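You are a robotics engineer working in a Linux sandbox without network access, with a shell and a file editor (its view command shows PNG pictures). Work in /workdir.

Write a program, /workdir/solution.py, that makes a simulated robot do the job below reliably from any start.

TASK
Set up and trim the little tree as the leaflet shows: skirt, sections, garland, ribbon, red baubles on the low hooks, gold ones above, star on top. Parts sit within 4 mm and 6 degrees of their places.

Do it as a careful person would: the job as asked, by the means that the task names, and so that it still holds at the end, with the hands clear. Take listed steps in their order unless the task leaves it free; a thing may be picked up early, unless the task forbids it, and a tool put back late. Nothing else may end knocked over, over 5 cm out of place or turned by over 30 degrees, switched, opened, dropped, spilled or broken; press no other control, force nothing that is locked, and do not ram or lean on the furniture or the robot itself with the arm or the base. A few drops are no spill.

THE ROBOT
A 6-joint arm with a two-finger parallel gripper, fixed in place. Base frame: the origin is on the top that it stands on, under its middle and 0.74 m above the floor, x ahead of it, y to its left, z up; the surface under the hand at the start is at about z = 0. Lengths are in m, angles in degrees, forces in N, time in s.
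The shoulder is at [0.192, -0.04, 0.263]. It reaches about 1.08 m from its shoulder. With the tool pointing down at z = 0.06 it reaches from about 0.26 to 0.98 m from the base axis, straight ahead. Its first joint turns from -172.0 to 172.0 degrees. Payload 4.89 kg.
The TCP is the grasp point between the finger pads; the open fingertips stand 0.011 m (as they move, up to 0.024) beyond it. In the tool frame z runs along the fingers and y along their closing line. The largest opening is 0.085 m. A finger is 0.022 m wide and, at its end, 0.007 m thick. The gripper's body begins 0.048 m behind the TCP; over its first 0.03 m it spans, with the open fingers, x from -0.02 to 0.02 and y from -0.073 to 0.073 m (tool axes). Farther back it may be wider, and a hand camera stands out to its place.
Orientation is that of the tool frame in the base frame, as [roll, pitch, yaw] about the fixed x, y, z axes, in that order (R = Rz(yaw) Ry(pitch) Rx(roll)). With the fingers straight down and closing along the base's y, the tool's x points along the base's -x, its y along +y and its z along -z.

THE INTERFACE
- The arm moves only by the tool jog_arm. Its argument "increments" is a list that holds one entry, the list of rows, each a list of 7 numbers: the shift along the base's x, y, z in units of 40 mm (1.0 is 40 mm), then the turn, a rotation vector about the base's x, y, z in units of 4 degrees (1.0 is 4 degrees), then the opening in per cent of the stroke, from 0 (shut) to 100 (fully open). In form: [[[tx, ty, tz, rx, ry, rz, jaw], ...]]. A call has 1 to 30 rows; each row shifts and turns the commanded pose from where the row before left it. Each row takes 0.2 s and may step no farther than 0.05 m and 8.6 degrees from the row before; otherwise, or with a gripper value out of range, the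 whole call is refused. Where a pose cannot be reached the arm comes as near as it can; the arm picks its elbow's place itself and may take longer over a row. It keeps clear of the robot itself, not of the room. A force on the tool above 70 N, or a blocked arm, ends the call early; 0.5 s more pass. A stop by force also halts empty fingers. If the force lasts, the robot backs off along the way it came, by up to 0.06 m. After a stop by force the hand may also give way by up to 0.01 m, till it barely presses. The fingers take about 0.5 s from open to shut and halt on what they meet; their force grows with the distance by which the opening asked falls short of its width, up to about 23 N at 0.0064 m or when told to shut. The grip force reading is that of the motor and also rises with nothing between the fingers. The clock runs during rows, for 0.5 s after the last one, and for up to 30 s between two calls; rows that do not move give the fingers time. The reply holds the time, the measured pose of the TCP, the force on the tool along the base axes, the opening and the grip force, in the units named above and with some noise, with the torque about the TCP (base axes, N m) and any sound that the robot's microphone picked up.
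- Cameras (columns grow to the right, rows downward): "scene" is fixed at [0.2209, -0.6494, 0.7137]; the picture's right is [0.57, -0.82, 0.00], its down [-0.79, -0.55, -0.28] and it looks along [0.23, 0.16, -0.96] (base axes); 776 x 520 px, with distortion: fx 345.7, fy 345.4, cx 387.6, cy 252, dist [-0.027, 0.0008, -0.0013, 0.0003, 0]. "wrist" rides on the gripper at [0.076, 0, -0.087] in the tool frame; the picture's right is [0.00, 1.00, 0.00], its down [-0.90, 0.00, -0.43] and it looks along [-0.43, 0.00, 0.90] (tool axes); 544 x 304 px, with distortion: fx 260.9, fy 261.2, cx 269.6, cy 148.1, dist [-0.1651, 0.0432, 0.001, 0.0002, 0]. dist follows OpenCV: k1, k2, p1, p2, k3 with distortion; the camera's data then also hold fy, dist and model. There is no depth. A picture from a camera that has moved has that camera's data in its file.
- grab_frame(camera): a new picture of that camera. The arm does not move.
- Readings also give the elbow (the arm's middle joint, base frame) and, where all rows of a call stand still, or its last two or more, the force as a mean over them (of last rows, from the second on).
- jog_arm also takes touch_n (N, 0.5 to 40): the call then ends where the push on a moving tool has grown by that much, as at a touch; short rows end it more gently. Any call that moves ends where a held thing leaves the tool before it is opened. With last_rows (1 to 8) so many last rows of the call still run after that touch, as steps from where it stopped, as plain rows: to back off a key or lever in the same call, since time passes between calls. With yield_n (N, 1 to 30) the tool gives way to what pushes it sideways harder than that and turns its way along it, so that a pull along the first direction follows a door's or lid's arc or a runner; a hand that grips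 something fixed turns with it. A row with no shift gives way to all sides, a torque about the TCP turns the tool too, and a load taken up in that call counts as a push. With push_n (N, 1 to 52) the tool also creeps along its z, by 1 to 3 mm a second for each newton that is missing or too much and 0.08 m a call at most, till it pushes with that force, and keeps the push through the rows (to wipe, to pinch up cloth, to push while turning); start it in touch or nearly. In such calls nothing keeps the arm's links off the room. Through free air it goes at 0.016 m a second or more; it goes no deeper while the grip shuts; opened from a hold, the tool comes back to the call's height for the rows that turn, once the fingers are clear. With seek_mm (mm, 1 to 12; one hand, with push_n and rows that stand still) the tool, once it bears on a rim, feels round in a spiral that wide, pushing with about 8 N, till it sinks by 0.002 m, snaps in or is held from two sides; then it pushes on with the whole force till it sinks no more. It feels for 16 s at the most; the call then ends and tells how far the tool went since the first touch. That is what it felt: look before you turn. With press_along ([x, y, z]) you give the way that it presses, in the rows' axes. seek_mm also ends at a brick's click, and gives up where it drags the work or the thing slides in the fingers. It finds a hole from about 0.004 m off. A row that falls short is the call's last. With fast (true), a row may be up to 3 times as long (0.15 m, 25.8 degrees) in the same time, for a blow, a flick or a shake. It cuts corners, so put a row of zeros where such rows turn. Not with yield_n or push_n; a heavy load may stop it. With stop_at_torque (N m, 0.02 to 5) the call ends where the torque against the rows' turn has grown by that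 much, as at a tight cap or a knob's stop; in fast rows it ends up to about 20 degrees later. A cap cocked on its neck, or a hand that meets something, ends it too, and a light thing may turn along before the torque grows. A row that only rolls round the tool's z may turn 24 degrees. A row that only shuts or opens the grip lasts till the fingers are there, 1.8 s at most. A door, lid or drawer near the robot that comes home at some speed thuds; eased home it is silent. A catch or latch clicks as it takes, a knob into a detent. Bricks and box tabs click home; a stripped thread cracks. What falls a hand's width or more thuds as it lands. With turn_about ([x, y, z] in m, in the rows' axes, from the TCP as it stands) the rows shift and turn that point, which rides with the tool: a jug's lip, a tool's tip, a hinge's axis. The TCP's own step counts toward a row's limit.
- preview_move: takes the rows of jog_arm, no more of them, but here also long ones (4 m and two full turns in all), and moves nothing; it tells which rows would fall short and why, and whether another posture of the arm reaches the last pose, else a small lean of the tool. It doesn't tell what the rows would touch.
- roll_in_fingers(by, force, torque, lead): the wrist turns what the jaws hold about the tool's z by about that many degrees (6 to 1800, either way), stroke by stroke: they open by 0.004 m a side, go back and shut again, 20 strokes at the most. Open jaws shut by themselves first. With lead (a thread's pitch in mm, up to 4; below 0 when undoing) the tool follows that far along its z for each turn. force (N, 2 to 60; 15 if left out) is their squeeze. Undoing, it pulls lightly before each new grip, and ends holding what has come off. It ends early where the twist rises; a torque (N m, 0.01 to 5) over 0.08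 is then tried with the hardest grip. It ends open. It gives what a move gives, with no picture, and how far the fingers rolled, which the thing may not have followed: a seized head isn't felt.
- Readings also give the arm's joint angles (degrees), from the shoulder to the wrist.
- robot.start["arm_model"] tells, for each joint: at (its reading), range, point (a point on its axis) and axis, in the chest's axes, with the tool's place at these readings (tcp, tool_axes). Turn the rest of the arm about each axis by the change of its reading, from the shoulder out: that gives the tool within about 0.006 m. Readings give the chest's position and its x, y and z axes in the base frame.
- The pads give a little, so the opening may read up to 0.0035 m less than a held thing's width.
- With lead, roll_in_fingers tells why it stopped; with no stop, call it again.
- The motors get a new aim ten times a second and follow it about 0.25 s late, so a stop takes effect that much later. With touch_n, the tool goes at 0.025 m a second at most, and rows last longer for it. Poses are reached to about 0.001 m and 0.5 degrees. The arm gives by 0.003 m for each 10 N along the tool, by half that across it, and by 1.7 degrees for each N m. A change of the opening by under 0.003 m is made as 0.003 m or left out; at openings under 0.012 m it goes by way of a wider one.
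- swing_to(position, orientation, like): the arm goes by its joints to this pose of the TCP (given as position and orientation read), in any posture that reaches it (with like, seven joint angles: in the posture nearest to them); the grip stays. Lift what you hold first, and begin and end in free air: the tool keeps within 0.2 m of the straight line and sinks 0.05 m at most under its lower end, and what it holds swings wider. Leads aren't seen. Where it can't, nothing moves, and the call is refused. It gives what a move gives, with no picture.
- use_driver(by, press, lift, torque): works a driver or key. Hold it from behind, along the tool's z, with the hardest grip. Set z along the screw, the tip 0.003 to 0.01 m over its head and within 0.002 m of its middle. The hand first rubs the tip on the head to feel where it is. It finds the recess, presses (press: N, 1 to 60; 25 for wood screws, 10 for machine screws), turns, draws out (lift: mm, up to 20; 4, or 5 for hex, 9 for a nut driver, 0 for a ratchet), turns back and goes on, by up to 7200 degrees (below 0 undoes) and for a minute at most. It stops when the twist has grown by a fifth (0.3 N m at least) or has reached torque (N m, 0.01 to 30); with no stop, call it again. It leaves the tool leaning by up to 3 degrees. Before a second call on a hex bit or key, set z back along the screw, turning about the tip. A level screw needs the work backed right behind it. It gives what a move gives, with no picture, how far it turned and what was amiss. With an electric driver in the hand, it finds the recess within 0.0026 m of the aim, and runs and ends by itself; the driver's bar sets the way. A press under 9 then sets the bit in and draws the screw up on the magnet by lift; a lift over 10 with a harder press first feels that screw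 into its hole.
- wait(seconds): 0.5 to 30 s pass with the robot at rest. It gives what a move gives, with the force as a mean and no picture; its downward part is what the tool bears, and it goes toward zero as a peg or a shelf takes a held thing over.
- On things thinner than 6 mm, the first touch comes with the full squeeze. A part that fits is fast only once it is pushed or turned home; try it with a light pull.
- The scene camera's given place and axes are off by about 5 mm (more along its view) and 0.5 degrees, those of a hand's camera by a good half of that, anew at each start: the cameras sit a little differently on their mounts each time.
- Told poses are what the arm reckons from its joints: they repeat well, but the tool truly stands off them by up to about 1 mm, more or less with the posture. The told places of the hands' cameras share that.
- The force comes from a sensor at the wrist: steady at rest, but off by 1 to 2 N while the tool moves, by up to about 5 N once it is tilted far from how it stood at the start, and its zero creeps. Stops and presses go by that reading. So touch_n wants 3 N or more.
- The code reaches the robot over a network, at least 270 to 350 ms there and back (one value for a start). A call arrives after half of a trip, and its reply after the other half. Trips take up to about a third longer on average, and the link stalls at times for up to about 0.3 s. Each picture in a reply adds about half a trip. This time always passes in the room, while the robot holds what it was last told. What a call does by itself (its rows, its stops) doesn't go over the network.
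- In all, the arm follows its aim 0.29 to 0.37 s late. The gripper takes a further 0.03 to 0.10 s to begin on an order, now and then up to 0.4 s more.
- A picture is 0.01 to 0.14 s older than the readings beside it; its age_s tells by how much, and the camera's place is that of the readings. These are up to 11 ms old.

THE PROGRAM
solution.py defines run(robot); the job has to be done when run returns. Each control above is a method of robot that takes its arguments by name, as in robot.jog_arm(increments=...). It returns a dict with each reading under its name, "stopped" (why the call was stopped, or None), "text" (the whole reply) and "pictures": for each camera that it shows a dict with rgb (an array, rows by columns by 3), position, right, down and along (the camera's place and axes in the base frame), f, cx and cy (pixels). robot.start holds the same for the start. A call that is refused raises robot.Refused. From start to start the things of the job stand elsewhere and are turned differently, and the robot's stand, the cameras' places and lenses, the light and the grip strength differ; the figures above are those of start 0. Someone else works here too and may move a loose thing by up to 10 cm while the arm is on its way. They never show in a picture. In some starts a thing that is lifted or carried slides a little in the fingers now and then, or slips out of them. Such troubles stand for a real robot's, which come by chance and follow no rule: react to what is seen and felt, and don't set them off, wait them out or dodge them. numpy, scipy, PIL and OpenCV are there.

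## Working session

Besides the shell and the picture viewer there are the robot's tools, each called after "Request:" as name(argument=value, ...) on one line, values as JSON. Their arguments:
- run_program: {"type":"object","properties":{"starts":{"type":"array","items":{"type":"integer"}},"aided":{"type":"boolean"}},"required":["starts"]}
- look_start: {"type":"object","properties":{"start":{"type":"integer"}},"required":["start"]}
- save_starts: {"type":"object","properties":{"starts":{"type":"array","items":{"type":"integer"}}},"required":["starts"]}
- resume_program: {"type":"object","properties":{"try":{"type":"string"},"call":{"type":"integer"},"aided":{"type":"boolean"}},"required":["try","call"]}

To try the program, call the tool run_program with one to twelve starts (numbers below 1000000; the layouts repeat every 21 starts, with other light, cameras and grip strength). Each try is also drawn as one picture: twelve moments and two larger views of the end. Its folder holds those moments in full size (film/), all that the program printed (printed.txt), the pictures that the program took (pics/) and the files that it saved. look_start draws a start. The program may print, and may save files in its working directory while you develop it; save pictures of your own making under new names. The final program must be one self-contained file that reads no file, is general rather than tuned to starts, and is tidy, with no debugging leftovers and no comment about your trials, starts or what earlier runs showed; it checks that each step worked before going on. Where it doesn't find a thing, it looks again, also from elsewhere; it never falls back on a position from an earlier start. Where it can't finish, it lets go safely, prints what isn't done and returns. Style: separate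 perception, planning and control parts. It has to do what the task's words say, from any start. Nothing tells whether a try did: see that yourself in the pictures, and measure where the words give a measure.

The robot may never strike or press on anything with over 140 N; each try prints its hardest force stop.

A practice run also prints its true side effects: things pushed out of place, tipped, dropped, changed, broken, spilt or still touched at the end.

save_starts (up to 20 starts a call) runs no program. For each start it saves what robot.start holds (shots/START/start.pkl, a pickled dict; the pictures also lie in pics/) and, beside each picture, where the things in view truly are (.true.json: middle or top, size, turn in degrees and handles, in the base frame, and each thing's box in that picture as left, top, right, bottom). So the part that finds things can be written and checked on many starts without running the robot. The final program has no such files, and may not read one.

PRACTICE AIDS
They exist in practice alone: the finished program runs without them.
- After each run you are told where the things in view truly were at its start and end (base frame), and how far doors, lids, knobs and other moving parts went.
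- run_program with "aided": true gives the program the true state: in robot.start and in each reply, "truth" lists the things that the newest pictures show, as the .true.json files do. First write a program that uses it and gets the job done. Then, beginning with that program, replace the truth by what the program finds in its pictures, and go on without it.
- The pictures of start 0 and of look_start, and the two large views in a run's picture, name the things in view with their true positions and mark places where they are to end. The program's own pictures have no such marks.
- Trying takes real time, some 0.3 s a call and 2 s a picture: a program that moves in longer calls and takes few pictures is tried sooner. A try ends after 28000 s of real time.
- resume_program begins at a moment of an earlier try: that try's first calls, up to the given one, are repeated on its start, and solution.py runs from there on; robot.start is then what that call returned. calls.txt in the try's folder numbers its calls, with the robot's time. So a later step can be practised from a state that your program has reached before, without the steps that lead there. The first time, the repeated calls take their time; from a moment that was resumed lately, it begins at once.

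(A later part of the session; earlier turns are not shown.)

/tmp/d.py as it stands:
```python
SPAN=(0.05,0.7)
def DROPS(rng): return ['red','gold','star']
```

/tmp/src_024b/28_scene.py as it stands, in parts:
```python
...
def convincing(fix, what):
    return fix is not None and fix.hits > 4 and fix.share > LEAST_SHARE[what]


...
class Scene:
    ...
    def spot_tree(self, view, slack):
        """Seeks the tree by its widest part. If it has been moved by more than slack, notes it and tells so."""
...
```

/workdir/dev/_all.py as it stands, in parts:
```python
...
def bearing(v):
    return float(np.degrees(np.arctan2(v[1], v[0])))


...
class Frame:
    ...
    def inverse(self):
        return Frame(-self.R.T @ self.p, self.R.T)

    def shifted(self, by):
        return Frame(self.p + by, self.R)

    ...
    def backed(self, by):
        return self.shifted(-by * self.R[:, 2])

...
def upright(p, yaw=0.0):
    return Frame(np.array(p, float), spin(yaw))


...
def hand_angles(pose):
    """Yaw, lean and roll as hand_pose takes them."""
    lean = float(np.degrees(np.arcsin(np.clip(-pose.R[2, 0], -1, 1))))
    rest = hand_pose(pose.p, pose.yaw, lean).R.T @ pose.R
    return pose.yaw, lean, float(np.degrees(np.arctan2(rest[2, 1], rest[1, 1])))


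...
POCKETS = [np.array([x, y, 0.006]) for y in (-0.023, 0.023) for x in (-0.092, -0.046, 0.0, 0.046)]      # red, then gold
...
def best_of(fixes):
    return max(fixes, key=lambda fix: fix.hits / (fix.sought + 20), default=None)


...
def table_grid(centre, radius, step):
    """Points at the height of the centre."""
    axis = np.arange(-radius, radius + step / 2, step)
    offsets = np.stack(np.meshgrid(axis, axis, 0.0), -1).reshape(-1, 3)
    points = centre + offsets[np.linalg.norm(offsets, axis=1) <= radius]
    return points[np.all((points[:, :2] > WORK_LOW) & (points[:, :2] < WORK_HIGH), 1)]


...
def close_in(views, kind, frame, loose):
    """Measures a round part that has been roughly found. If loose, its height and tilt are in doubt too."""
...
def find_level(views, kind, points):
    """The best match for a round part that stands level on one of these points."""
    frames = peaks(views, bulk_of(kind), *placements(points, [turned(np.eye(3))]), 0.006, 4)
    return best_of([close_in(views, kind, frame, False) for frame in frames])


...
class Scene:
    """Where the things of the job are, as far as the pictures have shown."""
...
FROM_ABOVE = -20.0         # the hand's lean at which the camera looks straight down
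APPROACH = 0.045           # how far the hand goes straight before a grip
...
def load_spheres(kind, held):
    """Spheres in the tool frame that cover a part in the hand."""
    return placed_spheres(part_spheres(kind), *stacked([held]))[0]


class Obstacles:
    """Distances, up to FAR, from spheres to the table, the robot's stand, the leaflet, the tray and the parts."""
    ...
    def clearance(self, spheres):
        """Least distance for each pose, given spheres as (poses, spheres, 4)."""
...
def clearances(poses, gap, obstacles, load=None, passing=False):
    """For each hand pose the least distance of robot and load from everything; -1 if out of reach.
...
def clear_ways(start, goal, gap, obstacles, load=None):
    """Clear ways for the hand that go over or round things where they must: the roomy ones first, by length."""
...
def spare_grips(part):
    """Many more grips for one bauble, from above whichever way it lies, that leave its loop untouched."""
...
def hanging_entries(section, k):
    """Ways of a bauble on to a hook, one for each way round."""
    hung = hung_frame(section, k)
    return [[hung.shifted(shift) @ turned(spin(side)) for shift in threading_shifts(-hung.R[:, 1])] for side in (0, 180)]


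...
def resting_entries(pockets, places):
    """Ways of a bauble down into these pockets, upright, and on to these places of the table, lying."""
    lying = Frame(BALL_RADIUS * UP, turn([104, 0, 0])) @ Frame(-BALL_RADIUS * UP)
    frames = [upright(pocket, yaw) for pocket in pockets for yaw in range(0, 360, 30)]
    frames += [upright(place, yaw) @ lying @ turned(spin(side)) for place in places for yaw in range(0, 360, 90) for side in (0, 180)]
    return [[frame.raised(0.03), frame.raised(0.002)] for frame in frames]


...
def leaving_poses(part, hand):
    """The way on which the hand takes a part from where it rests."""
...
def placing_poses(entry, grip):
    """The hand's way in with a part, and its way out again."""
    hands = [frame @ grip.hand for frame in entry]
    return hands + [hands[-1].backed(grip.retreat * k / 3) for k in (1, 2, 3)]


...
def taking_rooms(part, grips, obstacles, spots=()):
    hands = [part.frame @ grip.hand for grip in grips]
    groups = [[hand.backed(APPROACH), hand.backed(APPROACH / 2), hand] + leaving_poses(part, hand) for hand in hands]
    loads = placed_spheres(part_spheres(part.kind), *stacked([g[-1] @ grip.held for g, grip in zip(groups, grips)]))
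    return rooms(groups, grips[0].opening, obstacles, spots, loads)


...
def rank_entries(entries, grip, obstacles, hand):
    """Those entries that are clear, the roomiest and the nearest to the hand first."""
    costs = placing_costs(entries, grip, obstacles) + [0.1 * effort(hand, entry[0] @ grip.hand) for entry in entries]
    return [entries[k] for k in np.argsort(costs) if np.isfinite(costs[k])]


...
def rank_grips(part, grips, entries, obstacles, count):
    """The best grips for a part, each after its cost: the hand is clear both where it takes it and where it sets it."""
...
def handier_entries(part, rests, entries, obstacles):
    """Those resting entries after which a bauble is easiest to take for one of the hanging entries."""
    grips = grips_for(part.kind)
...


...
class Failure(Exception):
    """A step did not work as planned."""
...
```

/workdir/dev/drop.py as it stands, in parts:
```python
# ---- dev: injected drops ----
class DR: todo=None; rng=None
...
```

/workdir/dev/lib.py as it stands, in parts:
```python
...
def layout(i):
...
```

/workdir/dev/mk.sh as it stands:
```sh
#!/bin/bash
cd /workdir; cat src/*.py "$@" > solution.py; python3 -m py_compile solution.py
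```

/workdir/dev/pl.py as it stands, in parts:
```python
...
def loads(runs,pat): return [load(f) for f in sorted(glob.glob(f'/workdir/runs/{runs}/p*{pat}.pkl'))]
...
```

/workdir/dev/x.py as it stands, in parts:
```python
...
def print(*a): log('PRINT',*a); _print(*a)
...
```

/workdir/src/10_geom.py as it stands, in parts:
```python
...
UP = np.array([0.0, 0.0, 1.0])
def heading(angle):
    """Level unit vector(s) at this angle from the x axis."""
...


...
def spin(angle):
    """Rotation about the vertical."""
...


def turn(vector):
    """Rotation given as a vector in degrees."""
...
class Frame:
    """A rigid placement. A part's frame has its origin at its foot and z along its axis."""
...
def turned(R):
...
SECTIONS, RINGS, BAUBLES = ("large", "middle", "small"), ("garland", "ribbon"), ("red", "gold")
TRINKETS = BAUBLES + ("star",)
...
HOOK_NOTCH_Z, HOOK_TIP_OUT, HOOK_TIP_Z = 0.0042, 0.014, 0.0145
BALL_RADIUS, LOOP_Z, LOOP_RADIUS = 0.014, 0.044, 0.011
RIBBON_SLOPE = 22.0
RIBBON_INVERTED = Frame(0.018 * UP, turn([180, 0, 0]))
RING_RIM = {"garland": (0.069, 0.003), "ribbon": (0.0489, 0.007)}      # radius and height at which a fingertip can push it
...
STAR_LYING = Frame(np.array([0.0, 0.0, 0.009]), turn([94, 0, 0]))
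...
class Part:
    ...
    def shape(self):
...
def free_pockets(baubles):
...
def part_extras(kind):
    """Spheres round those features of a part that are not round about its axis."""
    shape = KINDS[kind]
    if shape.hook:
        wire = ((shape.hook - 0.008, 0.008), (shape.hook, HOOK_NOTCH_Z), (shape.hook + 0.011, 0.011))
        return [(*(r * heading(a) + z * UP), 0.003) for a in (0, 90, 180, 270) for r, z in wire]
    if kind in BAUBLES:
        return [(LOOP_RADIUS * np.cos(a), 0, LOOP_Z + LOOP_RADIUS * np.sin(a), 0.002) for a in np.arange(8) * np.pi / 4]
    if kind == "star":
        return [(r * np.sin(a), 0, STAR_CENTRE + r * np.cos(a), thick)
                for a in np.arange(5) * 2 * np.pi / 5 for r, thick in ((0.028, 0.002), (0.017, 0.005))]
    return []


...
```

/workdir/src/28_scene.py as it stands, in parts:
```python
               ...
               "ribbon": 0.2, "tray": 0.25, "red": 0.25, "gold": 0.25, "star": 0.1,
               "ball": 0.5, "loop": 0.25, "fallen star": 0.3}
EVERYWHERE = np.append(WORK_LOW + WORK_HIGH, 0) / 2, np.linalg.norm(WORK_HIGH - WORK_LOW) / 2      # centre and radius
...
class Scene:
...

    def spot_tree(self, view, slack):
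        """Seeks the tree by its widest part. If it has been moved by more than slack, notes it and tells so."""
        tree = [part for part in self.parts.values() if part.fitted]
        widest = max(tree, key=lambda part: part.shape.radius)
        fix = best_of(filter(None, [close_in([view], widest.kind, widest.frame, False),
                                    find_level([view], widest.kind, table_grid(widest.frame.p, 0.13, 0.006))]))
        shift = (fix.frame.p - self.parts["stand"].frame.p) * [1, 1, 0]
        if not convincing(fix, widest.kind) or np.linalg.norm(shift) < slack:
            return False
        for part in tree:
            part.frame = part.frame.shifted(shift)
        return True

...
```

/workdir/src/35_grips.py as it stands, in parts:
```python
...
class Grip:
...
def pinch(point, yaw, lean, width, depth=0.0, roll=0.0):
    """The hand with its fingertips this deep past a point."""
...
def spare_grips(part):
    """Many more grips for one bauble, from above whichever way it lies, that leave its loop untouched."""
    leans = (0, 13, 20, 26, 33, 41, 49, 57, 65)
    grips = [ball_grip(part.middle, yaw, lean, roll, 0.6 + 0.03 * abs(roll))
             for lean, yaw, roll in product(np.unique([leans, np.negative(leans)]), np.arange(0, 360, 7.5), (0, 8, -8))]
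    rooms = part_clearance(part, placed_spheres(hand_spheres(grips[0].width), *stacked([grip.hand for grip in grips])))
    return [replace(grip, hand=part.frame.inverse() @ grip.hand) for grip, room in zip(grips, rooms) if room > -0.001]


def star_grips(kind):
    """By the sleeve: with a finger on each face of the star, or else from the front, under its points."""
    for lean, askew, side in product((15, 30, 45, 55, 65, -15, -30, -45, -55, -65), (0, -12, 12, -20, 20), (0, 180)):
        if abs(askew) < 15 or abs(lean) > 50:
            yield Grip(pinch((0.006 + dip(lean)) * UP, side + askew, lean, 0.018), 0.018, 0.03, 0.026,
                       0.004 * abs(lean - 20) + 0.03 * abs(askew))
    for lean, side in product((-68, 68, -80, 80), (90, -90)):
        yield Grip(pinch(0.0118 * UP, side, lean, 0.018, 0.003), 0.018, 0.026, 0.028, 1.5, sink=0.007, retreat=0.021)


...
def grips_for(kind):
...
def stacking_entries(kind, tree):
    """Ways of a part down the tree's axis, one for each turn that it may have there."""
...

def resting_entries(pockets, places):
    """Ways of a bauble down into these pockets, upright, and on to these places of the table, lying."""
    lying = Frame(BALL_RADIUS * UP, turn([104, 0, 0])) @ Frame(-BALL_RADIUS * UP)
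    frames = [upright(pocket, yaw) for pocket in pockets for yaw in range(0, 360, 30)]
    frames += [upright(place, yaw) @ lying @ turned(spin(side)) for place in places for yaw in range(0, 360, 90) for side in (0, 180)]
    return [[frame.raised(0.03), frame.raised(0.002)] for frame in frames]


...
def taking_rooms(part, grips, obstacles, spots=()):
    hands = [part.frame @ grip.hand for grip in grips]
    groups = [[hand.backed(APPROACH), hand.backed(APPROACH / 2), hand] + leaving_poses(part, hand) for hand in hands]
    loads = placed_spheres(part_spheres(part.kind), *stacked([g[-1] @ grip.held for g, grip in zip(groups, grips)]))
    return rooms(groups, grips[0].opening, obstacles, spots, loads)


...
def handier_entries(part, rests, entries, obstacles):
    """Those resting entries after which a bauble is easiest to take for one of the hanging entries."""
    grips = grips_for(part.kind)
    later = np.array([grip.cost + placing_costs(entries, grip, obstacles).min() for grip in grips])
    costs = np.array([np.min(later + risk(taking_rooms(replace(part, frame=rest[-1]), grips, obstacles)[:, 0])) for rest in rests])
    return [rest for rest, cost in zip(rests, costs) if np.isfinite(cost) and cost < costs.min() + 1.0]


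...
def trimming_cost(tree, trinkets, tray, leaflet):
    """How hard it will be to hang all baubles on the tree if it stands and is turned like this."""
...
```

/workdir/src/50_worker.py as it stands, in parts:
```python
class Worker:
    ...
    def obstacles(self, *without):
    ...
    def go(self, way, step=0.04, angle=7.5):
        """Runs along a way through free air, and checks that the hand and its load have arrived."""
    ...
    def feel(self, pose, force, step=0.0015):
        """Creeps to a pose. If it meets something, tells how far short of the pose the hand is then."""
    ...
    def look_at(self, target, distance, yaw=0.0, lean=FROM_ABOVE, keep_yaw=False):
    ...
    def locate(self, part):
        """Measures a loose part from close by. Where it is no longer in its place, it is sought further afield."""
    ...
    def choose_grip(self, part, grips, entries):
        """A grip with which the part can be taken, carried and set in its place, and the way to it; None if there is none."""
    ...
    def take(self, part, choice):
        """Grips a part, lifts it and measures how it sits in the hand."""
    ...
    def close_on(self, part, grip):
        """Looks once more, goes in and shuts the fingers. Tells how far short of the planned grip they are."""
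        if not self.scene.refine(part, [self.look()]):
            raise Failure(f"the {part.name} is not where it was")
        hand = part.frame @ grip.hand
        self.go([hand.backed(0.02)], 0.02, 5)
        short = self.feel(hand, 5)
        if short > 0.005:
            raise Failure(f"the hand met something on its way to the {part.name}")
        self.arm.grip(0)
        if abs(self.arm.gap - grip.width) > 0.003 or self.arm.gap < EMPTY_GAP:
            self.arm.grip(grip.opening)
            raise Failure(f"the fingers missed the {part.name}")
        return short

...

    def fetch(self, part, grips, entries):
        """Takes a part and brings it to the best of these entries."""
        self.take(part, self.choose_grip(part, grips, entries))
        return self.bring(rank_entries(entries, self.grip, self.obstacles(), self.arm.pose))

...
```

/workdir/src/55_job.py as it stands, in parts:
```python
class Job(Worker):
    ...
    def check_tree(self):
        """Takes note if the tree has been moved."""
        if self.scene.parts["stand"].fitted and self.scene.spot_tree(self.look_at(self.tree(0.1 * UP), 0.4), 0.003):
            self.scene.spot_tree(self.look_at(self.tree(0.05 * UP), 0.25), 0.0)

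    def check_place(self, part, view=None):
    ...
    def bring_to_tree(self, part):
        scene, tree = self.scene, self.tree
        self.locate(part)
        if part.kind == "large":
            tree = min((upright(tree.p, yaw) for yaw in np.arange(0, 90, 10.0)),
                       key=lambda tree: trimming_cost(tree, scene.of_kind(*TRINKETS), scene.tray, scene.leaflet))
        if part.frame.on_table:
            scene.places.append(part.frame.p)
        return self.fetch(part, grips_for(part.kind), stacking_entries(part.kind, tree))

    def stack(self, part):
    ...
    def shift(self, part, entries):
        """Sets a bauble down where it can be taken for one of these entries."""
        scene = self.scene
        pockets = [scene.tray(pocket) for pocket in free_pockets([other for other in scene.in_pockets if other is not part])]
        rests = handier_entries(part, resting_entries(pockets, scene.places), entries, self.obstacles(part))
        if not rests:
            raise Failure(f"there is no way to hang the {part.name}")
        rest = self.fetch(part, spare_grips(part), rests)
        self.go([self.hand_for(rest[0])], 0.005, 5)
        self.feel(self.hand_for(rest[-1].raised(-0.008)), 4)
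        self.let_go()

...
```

View /workdir/view/a.png

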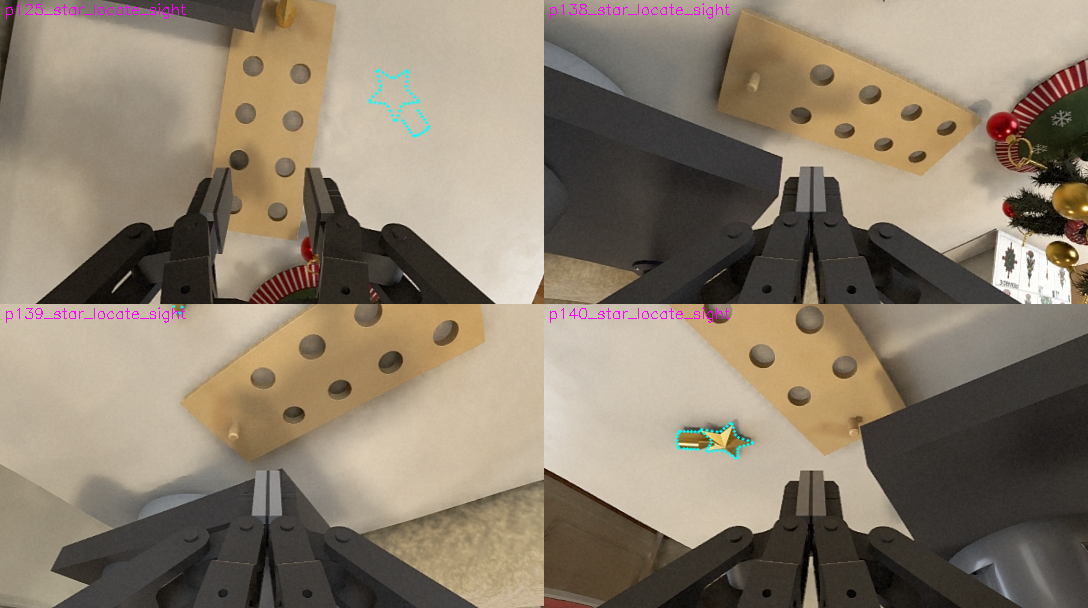

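```bash
cd /workdir; cat src/26_leaflet.py; cat > /tmp/t6.py <<'E'
exec(open('/workdir/dev/pl.py').read())
v=loads('029_start37','*red*')[-1]
P=v.parts; s=P['red 3']; print(s.middle,s.frame.tilt,bearing(s.frame.R[:,2]))
L=upright([ 0.1083, -0.8037,  0.],4.0)
ob=Obstacles([p for p in P.values() if p is not s],v.tray,L)
print(L.inverse()(s.middle), ob.clearance(np.array([[[*s.middle,0.014]]])))
G=spare_grips(s); R=taking_rooms(s,G,ob)[:,0]
for k in np.argsort(-R)[:8]: print(np.round(hand_angles(s.frame@G[k].hand)),round(1000*R[k],1), np.round(1000*clearances([s.frame@G[k].hand],0.0345,ob),1))
E
python3 /tmp/t6.py; grep -E "fix (ball|loop)|grip red bauble 3|search" runs/029_start37/log.txt | cut -c1-150 | head -30
```

```text
def matched_points(first, second):
    """Points in space of the marks that two pictures both show."""
    sift, rays = cv2.SIFT_create(contrastThreshold=0.02), []
    features = [sift.detectAndCompute(view.data["rgb"][..., 1].copy(), np.isfinite(view.cues[0]).astype(np.uint8))
                for view in (first, second)]
    if min(len(spots) for spots, _ in features) < 2:
        return np.zeros((0, 3))
    pairs = [best for best, other in cv2.BFMatcher().knnMatch(features[0][1], features[1][1], k=2)
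             if best.distance < 0.8 * other.distance]
    for view, (spots, _), which in zip((first, second), features, ("queryIdx", "trainIdx")):
        rays.append(view.rays(np.array([spots[getattr(pair, which)].pt for pair in pairs]).reshape(-1, 2)))
    base, normal = second.eye.p - first.eye.p, np.cross(*rays)
    squares = np.sum(normal ** 2, 1) + 1e-12
    along = np.sum(np.cross(base, rays[1]) * normal, 1) / squares
    sound = (np.abs(normal @ base) < 0.002 * np.sqrt(squares)) & (along > 0.1) & (squares > 0.01)
    return (first.eye.p + along[:, None] * rays[0])[sound]


def find_leaflet(views):
    """The middle of the leaflet's lower edge, with x the way that it faces; None if its print is not seen."""
    points = np.vstack([matched_points(a, b) for a, b in zip(views, views[1:])])
    points = points[(points[:, 2] > 0.012) & (points[:, 2] < LEAFLET_HEIGHT)]
    best = []
    for yaw in np.arange(-180, 180, 1.0):
        feet = points @ heading(yaw) + points[:, 2] * np.tan(np.radians(LEAFLET_LEAN))
        together = np.abs(feet[:, None] - feet) < 0.004
        if len(feet) and together.sum(1).max() > len(best):
            best, facing = np.flatnonzero(together[together.sum(1).argmax()]), yaw
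            foot = feet[best].mean()
    if len(best) < 25:
        return None
    ends = np.sort(points[best] @ heading(facing + 90))[[1, -2]]
    if np.ptp(ends) < 0.75 * LEAFLET_WIDTH:
        return None
    return upright(foot * heading(facing) + ends.mean() * heading(facing + 90), facing)
[ 0.0496 -0.5597  0.0138] 95.80929752229942 -140.2289795320289
[-0.0415  0.2475  0.0138] [-0.0002]
[82. 33. -0.] 4.9 [4.9]
[88. 33. 10.] 4.8 [4.8]
[89. 41. 11.] 4.6 [4.6]
[-91. -41. -11.] 4.6 [4.6]
[86. 26.  9.] 4.1 [4.1]
[75. 41. -0.] 3.5 [3.5]
[82. 41. 11.] 3.2 [3.2]
[-73. -13.  -8.] 2.9 [3.7]
   grip red bauble 3 [-90.  41.  -0.] world [17. 41.  0.]
     fix ball !!NO 0.39/120 [ 0.287  -0.4489 -0.0093] yaw -0.0 tilt 0.0 err 22 -100 -15 tilt 0/0 
  # p050_red_locate_search t 443.6 hand [ 0.112 -0.499  0.223] [-179.   30.    0.]
  # p051_red_locate_search t 448.5 hand [ 0.238 -0.704  0.19 ] [-104.   40.    0.]
     fix ball !!NO 0.49/40 [ 0.411  -0.4856  0.0867] yaw 0.0 tilt 0.0 err 146 -137 81 tilt 0/0 
  # p052_red_locate_search t 462.6 hand [ 0.541 -0.524  0.157] [-25.  30.  -0.]
  # p053_red_locate_search t 466.5 hand [ 0.54  -0.424  0.158] [25. 30. -0.]
     fix ball OK 0.51/50 [ 0.24   -0.4671  0.045 ] yaw -0.0 tilt 0.0 err 19 -104 39 tilt 0/0 
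     fix ball !!NO 0.41/120 [ 0.278  -0.4759 -0.0019] yaw -0.0 tilt 0.0 err 57 -113 -8 tilt 0/0 
  # p057_red_locate_search t 490.0 hand [ 0.18  -0.339  0.296] [115.  20.  -0.]
  # p058_red_locate_search t 494.8 hand [ 0.102 -0.492  0.297] [-170.   20.    0.]
     fix ball OK 0.96/40 [ 0.0477 -0.564  -0.0043] yaw 0.0 tilt 0.0 err 10 5 11 tilt 0/95 
     fix ball OK 0.98/120 [ 0.0497 -0.5594  0.0001] yaw 0.0 tilt 0.0 err 12 10 15 tilt 0/95 
     fix loop None
  # p062_red_locate_search t 524.0 hand [ 0.177 -0.5    0.252] [25. 20. -0.]
  # p063_red_locate_search t 532.7 hand [ 0.017 -0.522  0.285] [130.  -0.   0.]
     fix ball OK 0.99/80 [ 0.0492 -0.5597 -0.0006] yaw -0.0 tilt 0.0 err 11 9 14 tilt 0/95 
     fix ball OK 0.98/120 [ 0.0495 -0.5597 -0.0001] yaw 0.0 tilt 0.0 err 12 9 15 tilt 0/95 
     fix loop !!NO 0.23/75 [ 0.0602 -0.5508  0.0155] yaw -13.4 tilt 96.6 err 1 0 -1 tilt 97/95 
  # p067_red_locate_search t 556.8 hand [ 0.097 -0.428  0.251] [70. 20. -0.]
  # p068_red_locate_search t 560.9 hand [ 0.188 -0.535  0.252] [10. 20.  0.]
     fix ball OK 0.95/80 [ 0.0489 -0.5595 -0.0007] yaw -0.0 tilt 0.0 err 11 9 14 tilt 0/95 
     fix ball OK 0.97/120 [ 0.0496 -0.5599 -0.0002] yaw 0.0 tilt 0.0 err 12 9 15 tilt 0/95 
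     fix loop OK 0.40/75 [ 0.0603 -0.5508  0.0153] yaw -22.7 tilt 95.8 err 1 0 -1 tilt 96/95 
   grip red bauble 3 None
   grip red bauble 3 None
   grip red bauble 3 None
   grip red bauble 3 None
   grip red bauble 3 None
   grip red bauble 3 None
```

```bash
cd /workdir; cat >> /tmp/t6.py <<'E'
sc=Scene(); 
places=[np.array(p) for p in ([0.416,-0.661,0],[0.392,-0.902,0],[0.22,-0.649,0],[0.425,-0.285,0],[0.302,-0.043,0],[0.466,-0.041,0])]
ent=hanging_entries(P['large'],2)
rests=handier_entries(s,resting_entries([v.tray(p) for p in POCKETS[:3]],places),ent,ob)
print(len(rests),[ (np.round(r[-1].p,2),round(r[-1].tilt)) for r in rests][:20])
t=time.time()
rk=rank_grips(s,G,rests,ob,10); print(time.time()-t,[(round(c,1),np.round(hand_angles(s.frame@g.hand))) for c,g in rk])
ob2=Obstacles(list(P.values()),v.tray,L)
for c,g in rk[:4]:
    hand=s.frame@g.hand
    way=next(clear_ways(v.hand,hand.backed(APPROACH),0.0345,ob2),None); print('way',way is not None)
    for e in rank_entries(rests,g,ob,hand)[:3]:
        print('  carry',next(clear_ways(leaving_poses(s,hand)[-1],placing_poses(e,g)[0],g.width,ob,load_spheres('red',g.held)),None) is not None)
E
python3 /tmp/t6.py | tail -22; grep -c "preview refused" runs/029_start37/log.txt
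```

```text
[ 0.0496 -0.5597  0.0138] 95.80929752229942 -140.2289795320289
[-0.0415  0.2475  0.0138] [-0.0002]
[82. 33. -0.] 4.9 [4.9]
[88. 33. 10.] 4.8 [4.8]
[89. 41. 11.] 4.6 [4.6]
[-91. -41. -11.] 4.6 [4.6]
[86. 26.  9.] 4.1 [4.1]
[75. 41. -0.] 3.5 [3.5]
[82. 41. 11.] 3.2 [3.2]
[-73. -13.  -8.] 2.9 [3.7]
24 [(array([ 0.27, -0.35,  0.01]), 0), (array([ 0.27, -0.35,  0.01]), 0), (array([ 0.27, -0.35,  0.01]), 0), (array([ 0.27, -0.35,  0.01]), 0), (array([ 0.27, -0.35,  0.01]), 0), (array([ 0.27, -0.35,  0.01]), 0), (array([ 0.25, -0.3 ,  0.01]), 0), (array([ 0.25, -0.3 ,  0.01]), 0), (array([ 0.25, -0.3 ,  0.01]), 0), (array([ 0.25, -0.3 ,  0.01]), 0), (array([ 0.25, -0.3 ,  0.01]), 0), (array([ 0.25, -0.3 ,  0.01]), 0), (array([ 0.25, -0.3 ,  0.01]), 0), (array([ 0.25, -0.3 ,  0.01]), 0), (array([ 0.25, -0.3 ,  0.01]), 0), (array([ 0.25, -0.3 ,  0.01]), 0), (array([ 0.24, -0.26,  0.01]), 0), (array([ 0.24, -0.26,  0.01]), 0), (array([ 0.24, -0.26,  0.01]), 0), (array([ 0.24, -0.26,  0.01]), 0)]
1.2065794467926025 []
6
```

```bash
cd /workdir; cat > dev/t_cost.py <<'E'
exec(open('/workdir/dev/lib.py').read())
import sys,time
for i in map(int,sys.argv[1:]):
    try: P,tray=layout(i)
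    except Exception as e: print(i,'no shot'); continue
    t=time.time(); tr=[p for p in P.values() if p.kind in TRINKETS]
    c=[trimming_cost(upright(P['stand'].frame.p*[1,1,0],y),tr,tray,None) for y in np.arange(0,90,10.)]
    print(i,np.round(c,0),'%.0fs'%(time.time()-t),flush=True)
E
ls shots | sort -n | tr '\n' ' '; (python3 dev/t_cost.py 0 4 6 7 > /tmp/a1.txt & python3 dev/t_cost.py 9 13 14 19 > /tmp/a2.txt; wait); cat /tmp/a1.txt /tmp/a2.txt
python3 - <<'E'
p='src/10_geom.py'; s=open(p).read()
s=s.replace('''        wire = ((shape.hook - 0.008, 0.008), (shape.hook, HOOK_NOTCH_Z), (shape.hook + 0.011, 0.011))
        return [(*(r * heading(a) + z * UP), 0.003) for a in (0, 90, 180, 270) for r, z in wire]''','''        wire = ((-0.008, 0.007), (0, HOOK_NOTCH_Z), (HOOK_TIP_OUT / 2, 0.0094), (HOOK_TIP_OUT, HOOK_TIP_Z))
        return [(*((shape.hook + out) * heading(a) + z * UP), 0.003) for a in (0, 90, 180, 270) for out, z in wire]''')
open(p,'w').write(s)
p='src/35_grips.py'; s=open(p).read()
s=s.replace('''    groups = [[hand.backed(APPROACH), hand.backed(APPROACH / 2), hand] + leaving_poses(part, hand) for hand in hands]''','''    groups = [[hand.backed(APPROACH * k / 4) for k in range(5)] + leaving_poses(part, hand) for hand in hands]''')
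open(p,'w').write(s)
E
(python3 dev/t_cost.py 0 4 6 7 > /tmp/a1.txt & python3 dev/t_cost.py 9 13 14 19 > /tmp/a2.txt; wait); cat /tmp/a1.txt /tmp/a2.txt
```

```text
0 1 2 3 4 5 6 7 8 9 10 11 12 13 14 15 16 17 18 19 0 [21. 20. 20. 20. 19. 20. 20. 22. 21.] 19s
4 [22. 22. 22. 22. 22. 22. 22. 22. 21.] 17s
6 [30. 30. 30. 30. 30. 30. 30. 31. 30.] 17s
7 [21. 21. 21. 21. 21. 21. 21. 21. 21.] 16s
9 [ 23.  22.  23.  22.  22.  69. 115.  26.  25.] 17s
13 [ 24.  25.  23.  22.  22.  69. 114.  25.  22.] 16s
14 [27. 27. 29. 27. 30. 73. 73. 27. 28.] 17s
19 [28. 29. 27. 70. 27. 70. 71. 29. 28.] 18s
0 [22. 20. 21. 20. 20. 20. 21. 22. 22.] 26s
4 [22. 23. 22. 22. 22. 22. 22. 22. 22.] 19s
6 [30. 30. 30. 30. 30. 30. 31. 31. 30.] 22s
7 [21. 21. 21. 21. 21. 21. 22. 22. 21.] 20s
9 [ 23.  22.  23.  23.  23.  69. 115.  26.  25.] 22s
13 [ 25.  25.  23.  23.  23.  69. 114.  25.  23.] 18s
14 [27. 27. 29. 28. 30. 73. 73. 28. 28.] 24s
19 [29. 29. 27. 70. 27. 70. 71. 29. 29.] 22s
```

```bash
cd /workdir; python3 - <<'E'
def sub(p,a,b):
    s=open(p).read(); assert s.count(a)==1,(p,a,s.count(a)); open(p,'w').write(s.replace(a,b))
sub('src/28_scene.py','''    def spot_tree(self, view, slack):
        """Seeks the tree by its widest part. If it has been moved by more than slack, notes it and tells so."""
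        tree = [part for part in self.parts.values() if part.fitted]
        widest = max(tree, key=lambda part: part.shape.radius)
        fix = best_of(filter(None, [close_in([view], widest.kind, widest.frame, False),
                                    find_level([view], widest.kind, table_grid(widest.frame.p, 0.13, 0.006))]))
        shift = (fix.frame.p - self.parts["stand"].frame.p) * [1, 1, 0]
        if not convincing(fix, widest.kind) or np.linalg.norm(shift) < slack:
            return False
''','''    def spot_tree(self, views):
        """Seeks the tree by its widest part. If it has clearly been moved, notes it and tells so."""
        tree = [part for part in self.parts.values() if part.fitted]
        widest = max(tree, key=lambda part: part.shape.radius)
        near = close_in(views, widest.kind, widest.frame, False)
        far = find_level(views, widest.kind, table_grid(widest.frame.p, 0.13, 0.006))
        fix = far if far and far.hits > 2 * near.hits and far.share > 0.35 else near
        shift = (fix.frame.p - self.parts["stand"].frame.p) * [1, 1, 0]
        if not convincing(fix, widest.kind) or np.linalg.norm(shift) < 0.003:
            return False
''')
sub('src/28_scene.py','"ball": 0.5,','"ball": 0.58,')
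sub('src/55_job.py','''        if self.scene.parts["stand"].fitted and self.scene.spot_tree(self.look_at(self.tree(0.1 * UP), 0.4), 0.003):
            self.scene.spot_tree(self.look_at(self.tree(0.05 * UP), 0.25), 0.0)
''','''        for _ in range(2 * self.scene.parts["stand"].fitted):
            if not self.scene.spot_tree([self.look_at(self.tree(0.1 * UP), 0.4, yaw, FROM_ABOVE, True) for yaw in (0, 180)]):
                return
''')
sub('src/50_worker.py','''        self.go([hand.backed(0.02)], 0.02, 5)
        short = self.feel(hand, 5)
        if short > 0.005:
''','''        if self.feel(hand.backed(0.02), 5, 0.004) or (short := self.feel(hand, 5)) > 0.005:
''')
sub('src/50_worker.py','''    def fetch(self, part, grips, entries):
        """Takes a part and brings it to the best of these entries."""
        self.take(part, self.choose_grip(part, grips, entries))
''','''    def fetch(self, part, choice, entries):
        """Takes a part and brings it to the best of these entries."""
        self.take(part, choice)
''')
sub('src/55_job.py','''        return self.fetch(part, grips_for(part.kind), stacking_entries(part.kind, tree))
''','''        grips, entries = grips_for(part.kind), stacking_entries(part.kind, tree)
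        choice = self.choose_grip(part, grips, entries)
        if choice is None and part.kind == "star":
            self.shift(part, entries)
            self.locate(part)
            choice = self.choose_grip(part, grips, entries)
        return self.fetch(part, choice, entries)
''')
sub('src/55_job.py','''        """Sets a bauble down where it can be taken for one of these entries."""
        scene = self.scene
        pockets = [scene.tray(pocket) for pocket in free_pockets([other for other in scene.in_pockets if other is not part])]
        rests = handier_entries(part, resting_entries(pockets, scene.places), entries, self.obstacles(part))
        if not rests:
            raise Failure(f"there is no way to hang the {part.name}")
        rest = self.fetch(part, spare_grips(part), rests)
''','''        """Sets a bauble or the star down where it can be taken for one of these entries."""
        scene = self.scene
        pockets = [scene.tray(pocket) for pocket in free_pockets([other for other in scene.in_pockets if other is not part])]
        for rests in handier_entries(part, resting_entries(part.kind, pockets, scene.places), entries, self.obstacles(part)):
            if choice := self.choose_grip(part, spare_grips(part), rests):
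                break
        else:
            raise Failure(f"there is no way to grip the {part.name}")
        rest = self.fetch(part, choice, rests)
''')
sub('src/35_grips.py','''    """Many more grips for one bauble, from above whichever way it lies, that leave its loop untouched."""
''','''    """More grips for a fallen star, or for a bauble: those are from above whichever way it lies, clear of its loop."""
    if part.kind == "star":
        return [star_front_grip(lean, side) for lean, side in product((80, -80, 94, -94, 108, -108), (90, -90))]
''')
sub('src/35_grips.py','''def star_grips(kind):
''','''def star_front_grip(lean, side):
    return Grip(pinch(0.0118 * UP, side, lean, 0.018, 0.003), 0.018, 0.026, 0.028, 1.5, sink=0.007, retreat=0.021)


def star_grips(kind):
''')
sub('src/35_grips.py','''        yield Grip(pinch(0.0118 * UP, side, lean, 0.018, 0.003), 0.018, 0.026, 0.028, 1.5, sink=0.007, retreat=0.021)
''','''        yield star_front_grip(lean, side)
''')
sub('src/35_grips.py','''def resting_entries(pockets, places):
    """Ways of a bauble down into these pockets, upright, and on to these places of the table, lying."""
    lying = Frame(BALL_RADIUS * UP, turn([104, 0, 0])) @ Frame(-BALL_RADIUS * UP)
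    frames = [upright(pocket, yaw) for pocket in pockets for yaw in range(0, 360, 30)]
    frames += [upright(place, yaw) @ lying @ turned(spin(side)) for place in places for yaw in range(0, 360, 90) for side in (0, 180)]
''','''def resting_entries(kind, pockets, places):
    """Ways of a bauble or the star down on to these places of the table, lying, and of a bauble into these pockets."""
    lying = STAR_LYING if kind == "star" else BAUBLE_LYING
    frames = [upright(place, yaw) @ lying @ turned(spin(side)) for place, yaw, side in product(places, range(0, 360, 90), (0, 180))]
    frames += [upright(pocket, yaw) for pocket, yaw in product(pockets, range(0, 360, 30)) if kind in BAUBLES]
''')
sub('src/10_geom.py','''RIBBON_SLOPE = 22.0
''','''BAUBLE_LYING = Frame(BALL_RADIUS * UP, turn([104, 0, 0])) @ Frame(-BALL_RADIUS * UP)
RIBBON_SLOPE = 22.0
''')
sub('src/35_grips.py','''    """Those resting entries after which a bauble is easiest to take for one of the hanging entries."""
''','''    """Ever wider choices of resting entries, first those after which a part is easiest to take for one of its entries."""
''')
sub('src/35_grips.py','''    return [rest for rest, cost in zip(rests, costs) if np.isfinite(cost) and cost < costs.min() + 1.0]
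''','''    limits = costs.min() + np.array([1.0, 2.5, 5.0])
    return [[rest for rest, cost in zip(rests, costs) if cost < limit] for limit in limits[np.isfinite(limits)]]
''')
E
cat dev/rs.py; cat > /tmp/t7.py <<'E'
exec(open('/workdir/dev/pl.py').read())
for run,name,L,places in (('029_start37','red 3',upright([ 0.1083, -0.8037,  0.],4.0),([0.416,-0.661,0],[0.392,-0.902,0],[0.22,-0.649,0],[0.425,-0.285,0],[0.302,-0.043,0],[0.466,-0.041,0])),
  ('029_start30','star',None,([0.431,-0.671,0],[0.297,-0.923,0],[0.222,-0.662,0],[0.405,-0.272,0],[0.187,-0.064,0],[0.449,-0.056,0]))):
    v=loads(run,'*'+name.split()[0]+'*')[-1]; P=v.parts; s=P[name]
    ob=Obstacles([p for p in P.values() if p is not s],v.tray,L)
    tree=upright(P['stand'].frame.p*[1,1,0],P['large'].frame.yaw)
    ent=hanging_entries(P['large'],2) if name!='star' else stacking_entries('star',tree)
    t=time.time()
    for rests in handier_entries(s,resting_entries(s.kind,[v.tray(p) for p in POCKETS[:3]],np.array(places)),ent,ob):
        rk=rank_grips(s,spare_grips(s),rests,ob,10); print(len(rests),round(time.time()-t),[(round(c,1),np.round(hand_angles(s.frame@g.hand))) for c,g in rk[:3]])
E
python3 /tmp/t7.py
```

```text
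"""usage: rs.py run picture-number : writes dev/state.py, prints the call to resume at"""
exec(open('/workdir/dev/pl.py').read())
import re
run,n=sys.argv[1],int(sys.argv[2])
f=glob.glob(f'/workdir/runs/{run}/p{n:03d}_*.pkl')[0]; d=pickle.load(open(f,'rb'))
first=pickle.load(open(sorted(glob.glob(f'/workdir/runs/{run}/p*_skirt_*.pkl'))[0],'rb'))
leaf=[l for l in open(f'/workdir/runs/{run}/log.txt') if l.startswith('leaflet (')][0]
nums=[float(x) for x in re.findall(r'-?\d+\.\d*(?:e-?\d+)?',leaf)]
S=dict(parts={k:(v[1].tolist(),v[2].tolist(),bool(v[3])) for k,v in d['parts'].items()},tray=[a.tolist() for a in d['tray']],mount=[a.tolist() for a in d['mount']],white=d['white'].tolist(),leaflet=nums,
  places=[first['parts'][k][1].tolist() for k in ('skirt','large','garland','middle','ribbon','small') if d['parts'][k][3]])
open('/workdir/dev/state.py','w').write('STATE='+repr(S)+'''
def _restore(r,job,robot):
    S=STATE; sc=job.scene; F=lambda a:Frame(np.array(a[0]),np.array(a[1]))
    sc.tray=F(S['tray']); job.camera.mount=F(S['mount']); job.camera.white=np.array(S['white']); sc.leaflet=upright(S['leaflet'][:3],S['leaflet'][3]); sc.places=[np.array(p) for p in S['places']]
    for k,v in S['parts'].items():
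        p=sc.parts[k]; p.frame=F(v); p.fitted=v[2]
        if p.seat is not None and np.linalg.norm((sc.tray@p.seat).p-p.frame.p)>0.004: p.seat=None
    for p in sc.of_kind(*BAUBLES):
        if p.fitted: p.hook=min(range(4),key=lambda k:np.linalg.norm(hung_frame(sc.parts[TIER[p.kind]],k).p-p.frame.p))
_wrap(Job,'__init__',_restore)
''')
calls=[l.split() for l in open(f'/workdir/runs/{run}/calls.txt') if 'grab_frame' in l and l[0].isdigit()]
print(f.split('/')[-1],'resume at call',int(calls[n-1][0])-1,calls[n-1])
22 5 []
40 6 []
52 8 []
24 1 [(np.float64(4.7), array([-37.,   1.,  -4.])), (np.float64(4.7), array([143.,  -1.,   4.])), (np.float64(5.8), array([-38.,  14.,  -4.]))]
24 1 [(np.float64(4.7), array([-37.,   1.,  -4.])), (np.float64(4.7), array([143.,  -1.,   4.])), (np.float64(5.8), array([-38.,  14.,  -4.]))]
24 1 [(np.float64(4.7), array([-37.,   1.,  -4.])), (np.float64(4.7), array([143.,  -1.,   4.])), (np.float64(5.8), array([-38.,  14.,  -4.]))]
```

```bash
cd /workdir; cat > dev/ed.py <<'E'
def sub(p,a,b):
    p='/workdir/src/'+[f for f in __import__('os').listdir('/workdir/src') if f.startswith(p)][0]
    s=open(p).read(); assert s.count(a)==1,(p,a,s.count(a)); open(p,'w').write(s.replace(a,b))
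E
python3 - <<'E'
exec(open('/workdir/dev/ed.py').read())
sub('35','''def resting_entries(kind, pockets, places):''','''def resting_entries(part, pockets, places):''')
sub('35','''    lying = STAR_LYING if kind == "star" else BAUBLE_LYING
    frames = [upright(place, yaw) @ lying @ turned(spin(side)) for place, yaw, side in product(places, range(0, 360, 90), (0, 180))]
    frames += [upright(pocket, yaw) for pocket, yaw in product(pockets, range(0, 360, 30)) if kind in BAUBLES]
''','''    flat = STAR_LYING if part.kind == "star" else BAUBLE_LYING
    attitudes = [flat, flat @ turned(spin(180))]
    if part.frame.tilt > 60:
        attitudes.append(part.frame.shifted(flat(part.shape.middle * UP) - part.middle))
    frames = [upright(place, yaw) @ attitude for place, yaw, attitude in product(places, range(0, 360, 90), attitudes)]
    frames += [upright(pocket, yaw) for pocket, yaw in product(pockets, range(0, 360, 30)) if part.kind in BAUBLES]
''')
sub('55','resting_entries(part.kind, pockets','resting_entries(part, pockets')
E
sed -i 's/resting_entries(s.kind,/resting_entries(s,/' /tmp/t7.py; python3 /tmp/t7.py | head -3; dev/mk.sh dev/x.py dev/drop.py /tmp/d.py
```

```text
22 6 []
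40 7 []
52 9 []
```

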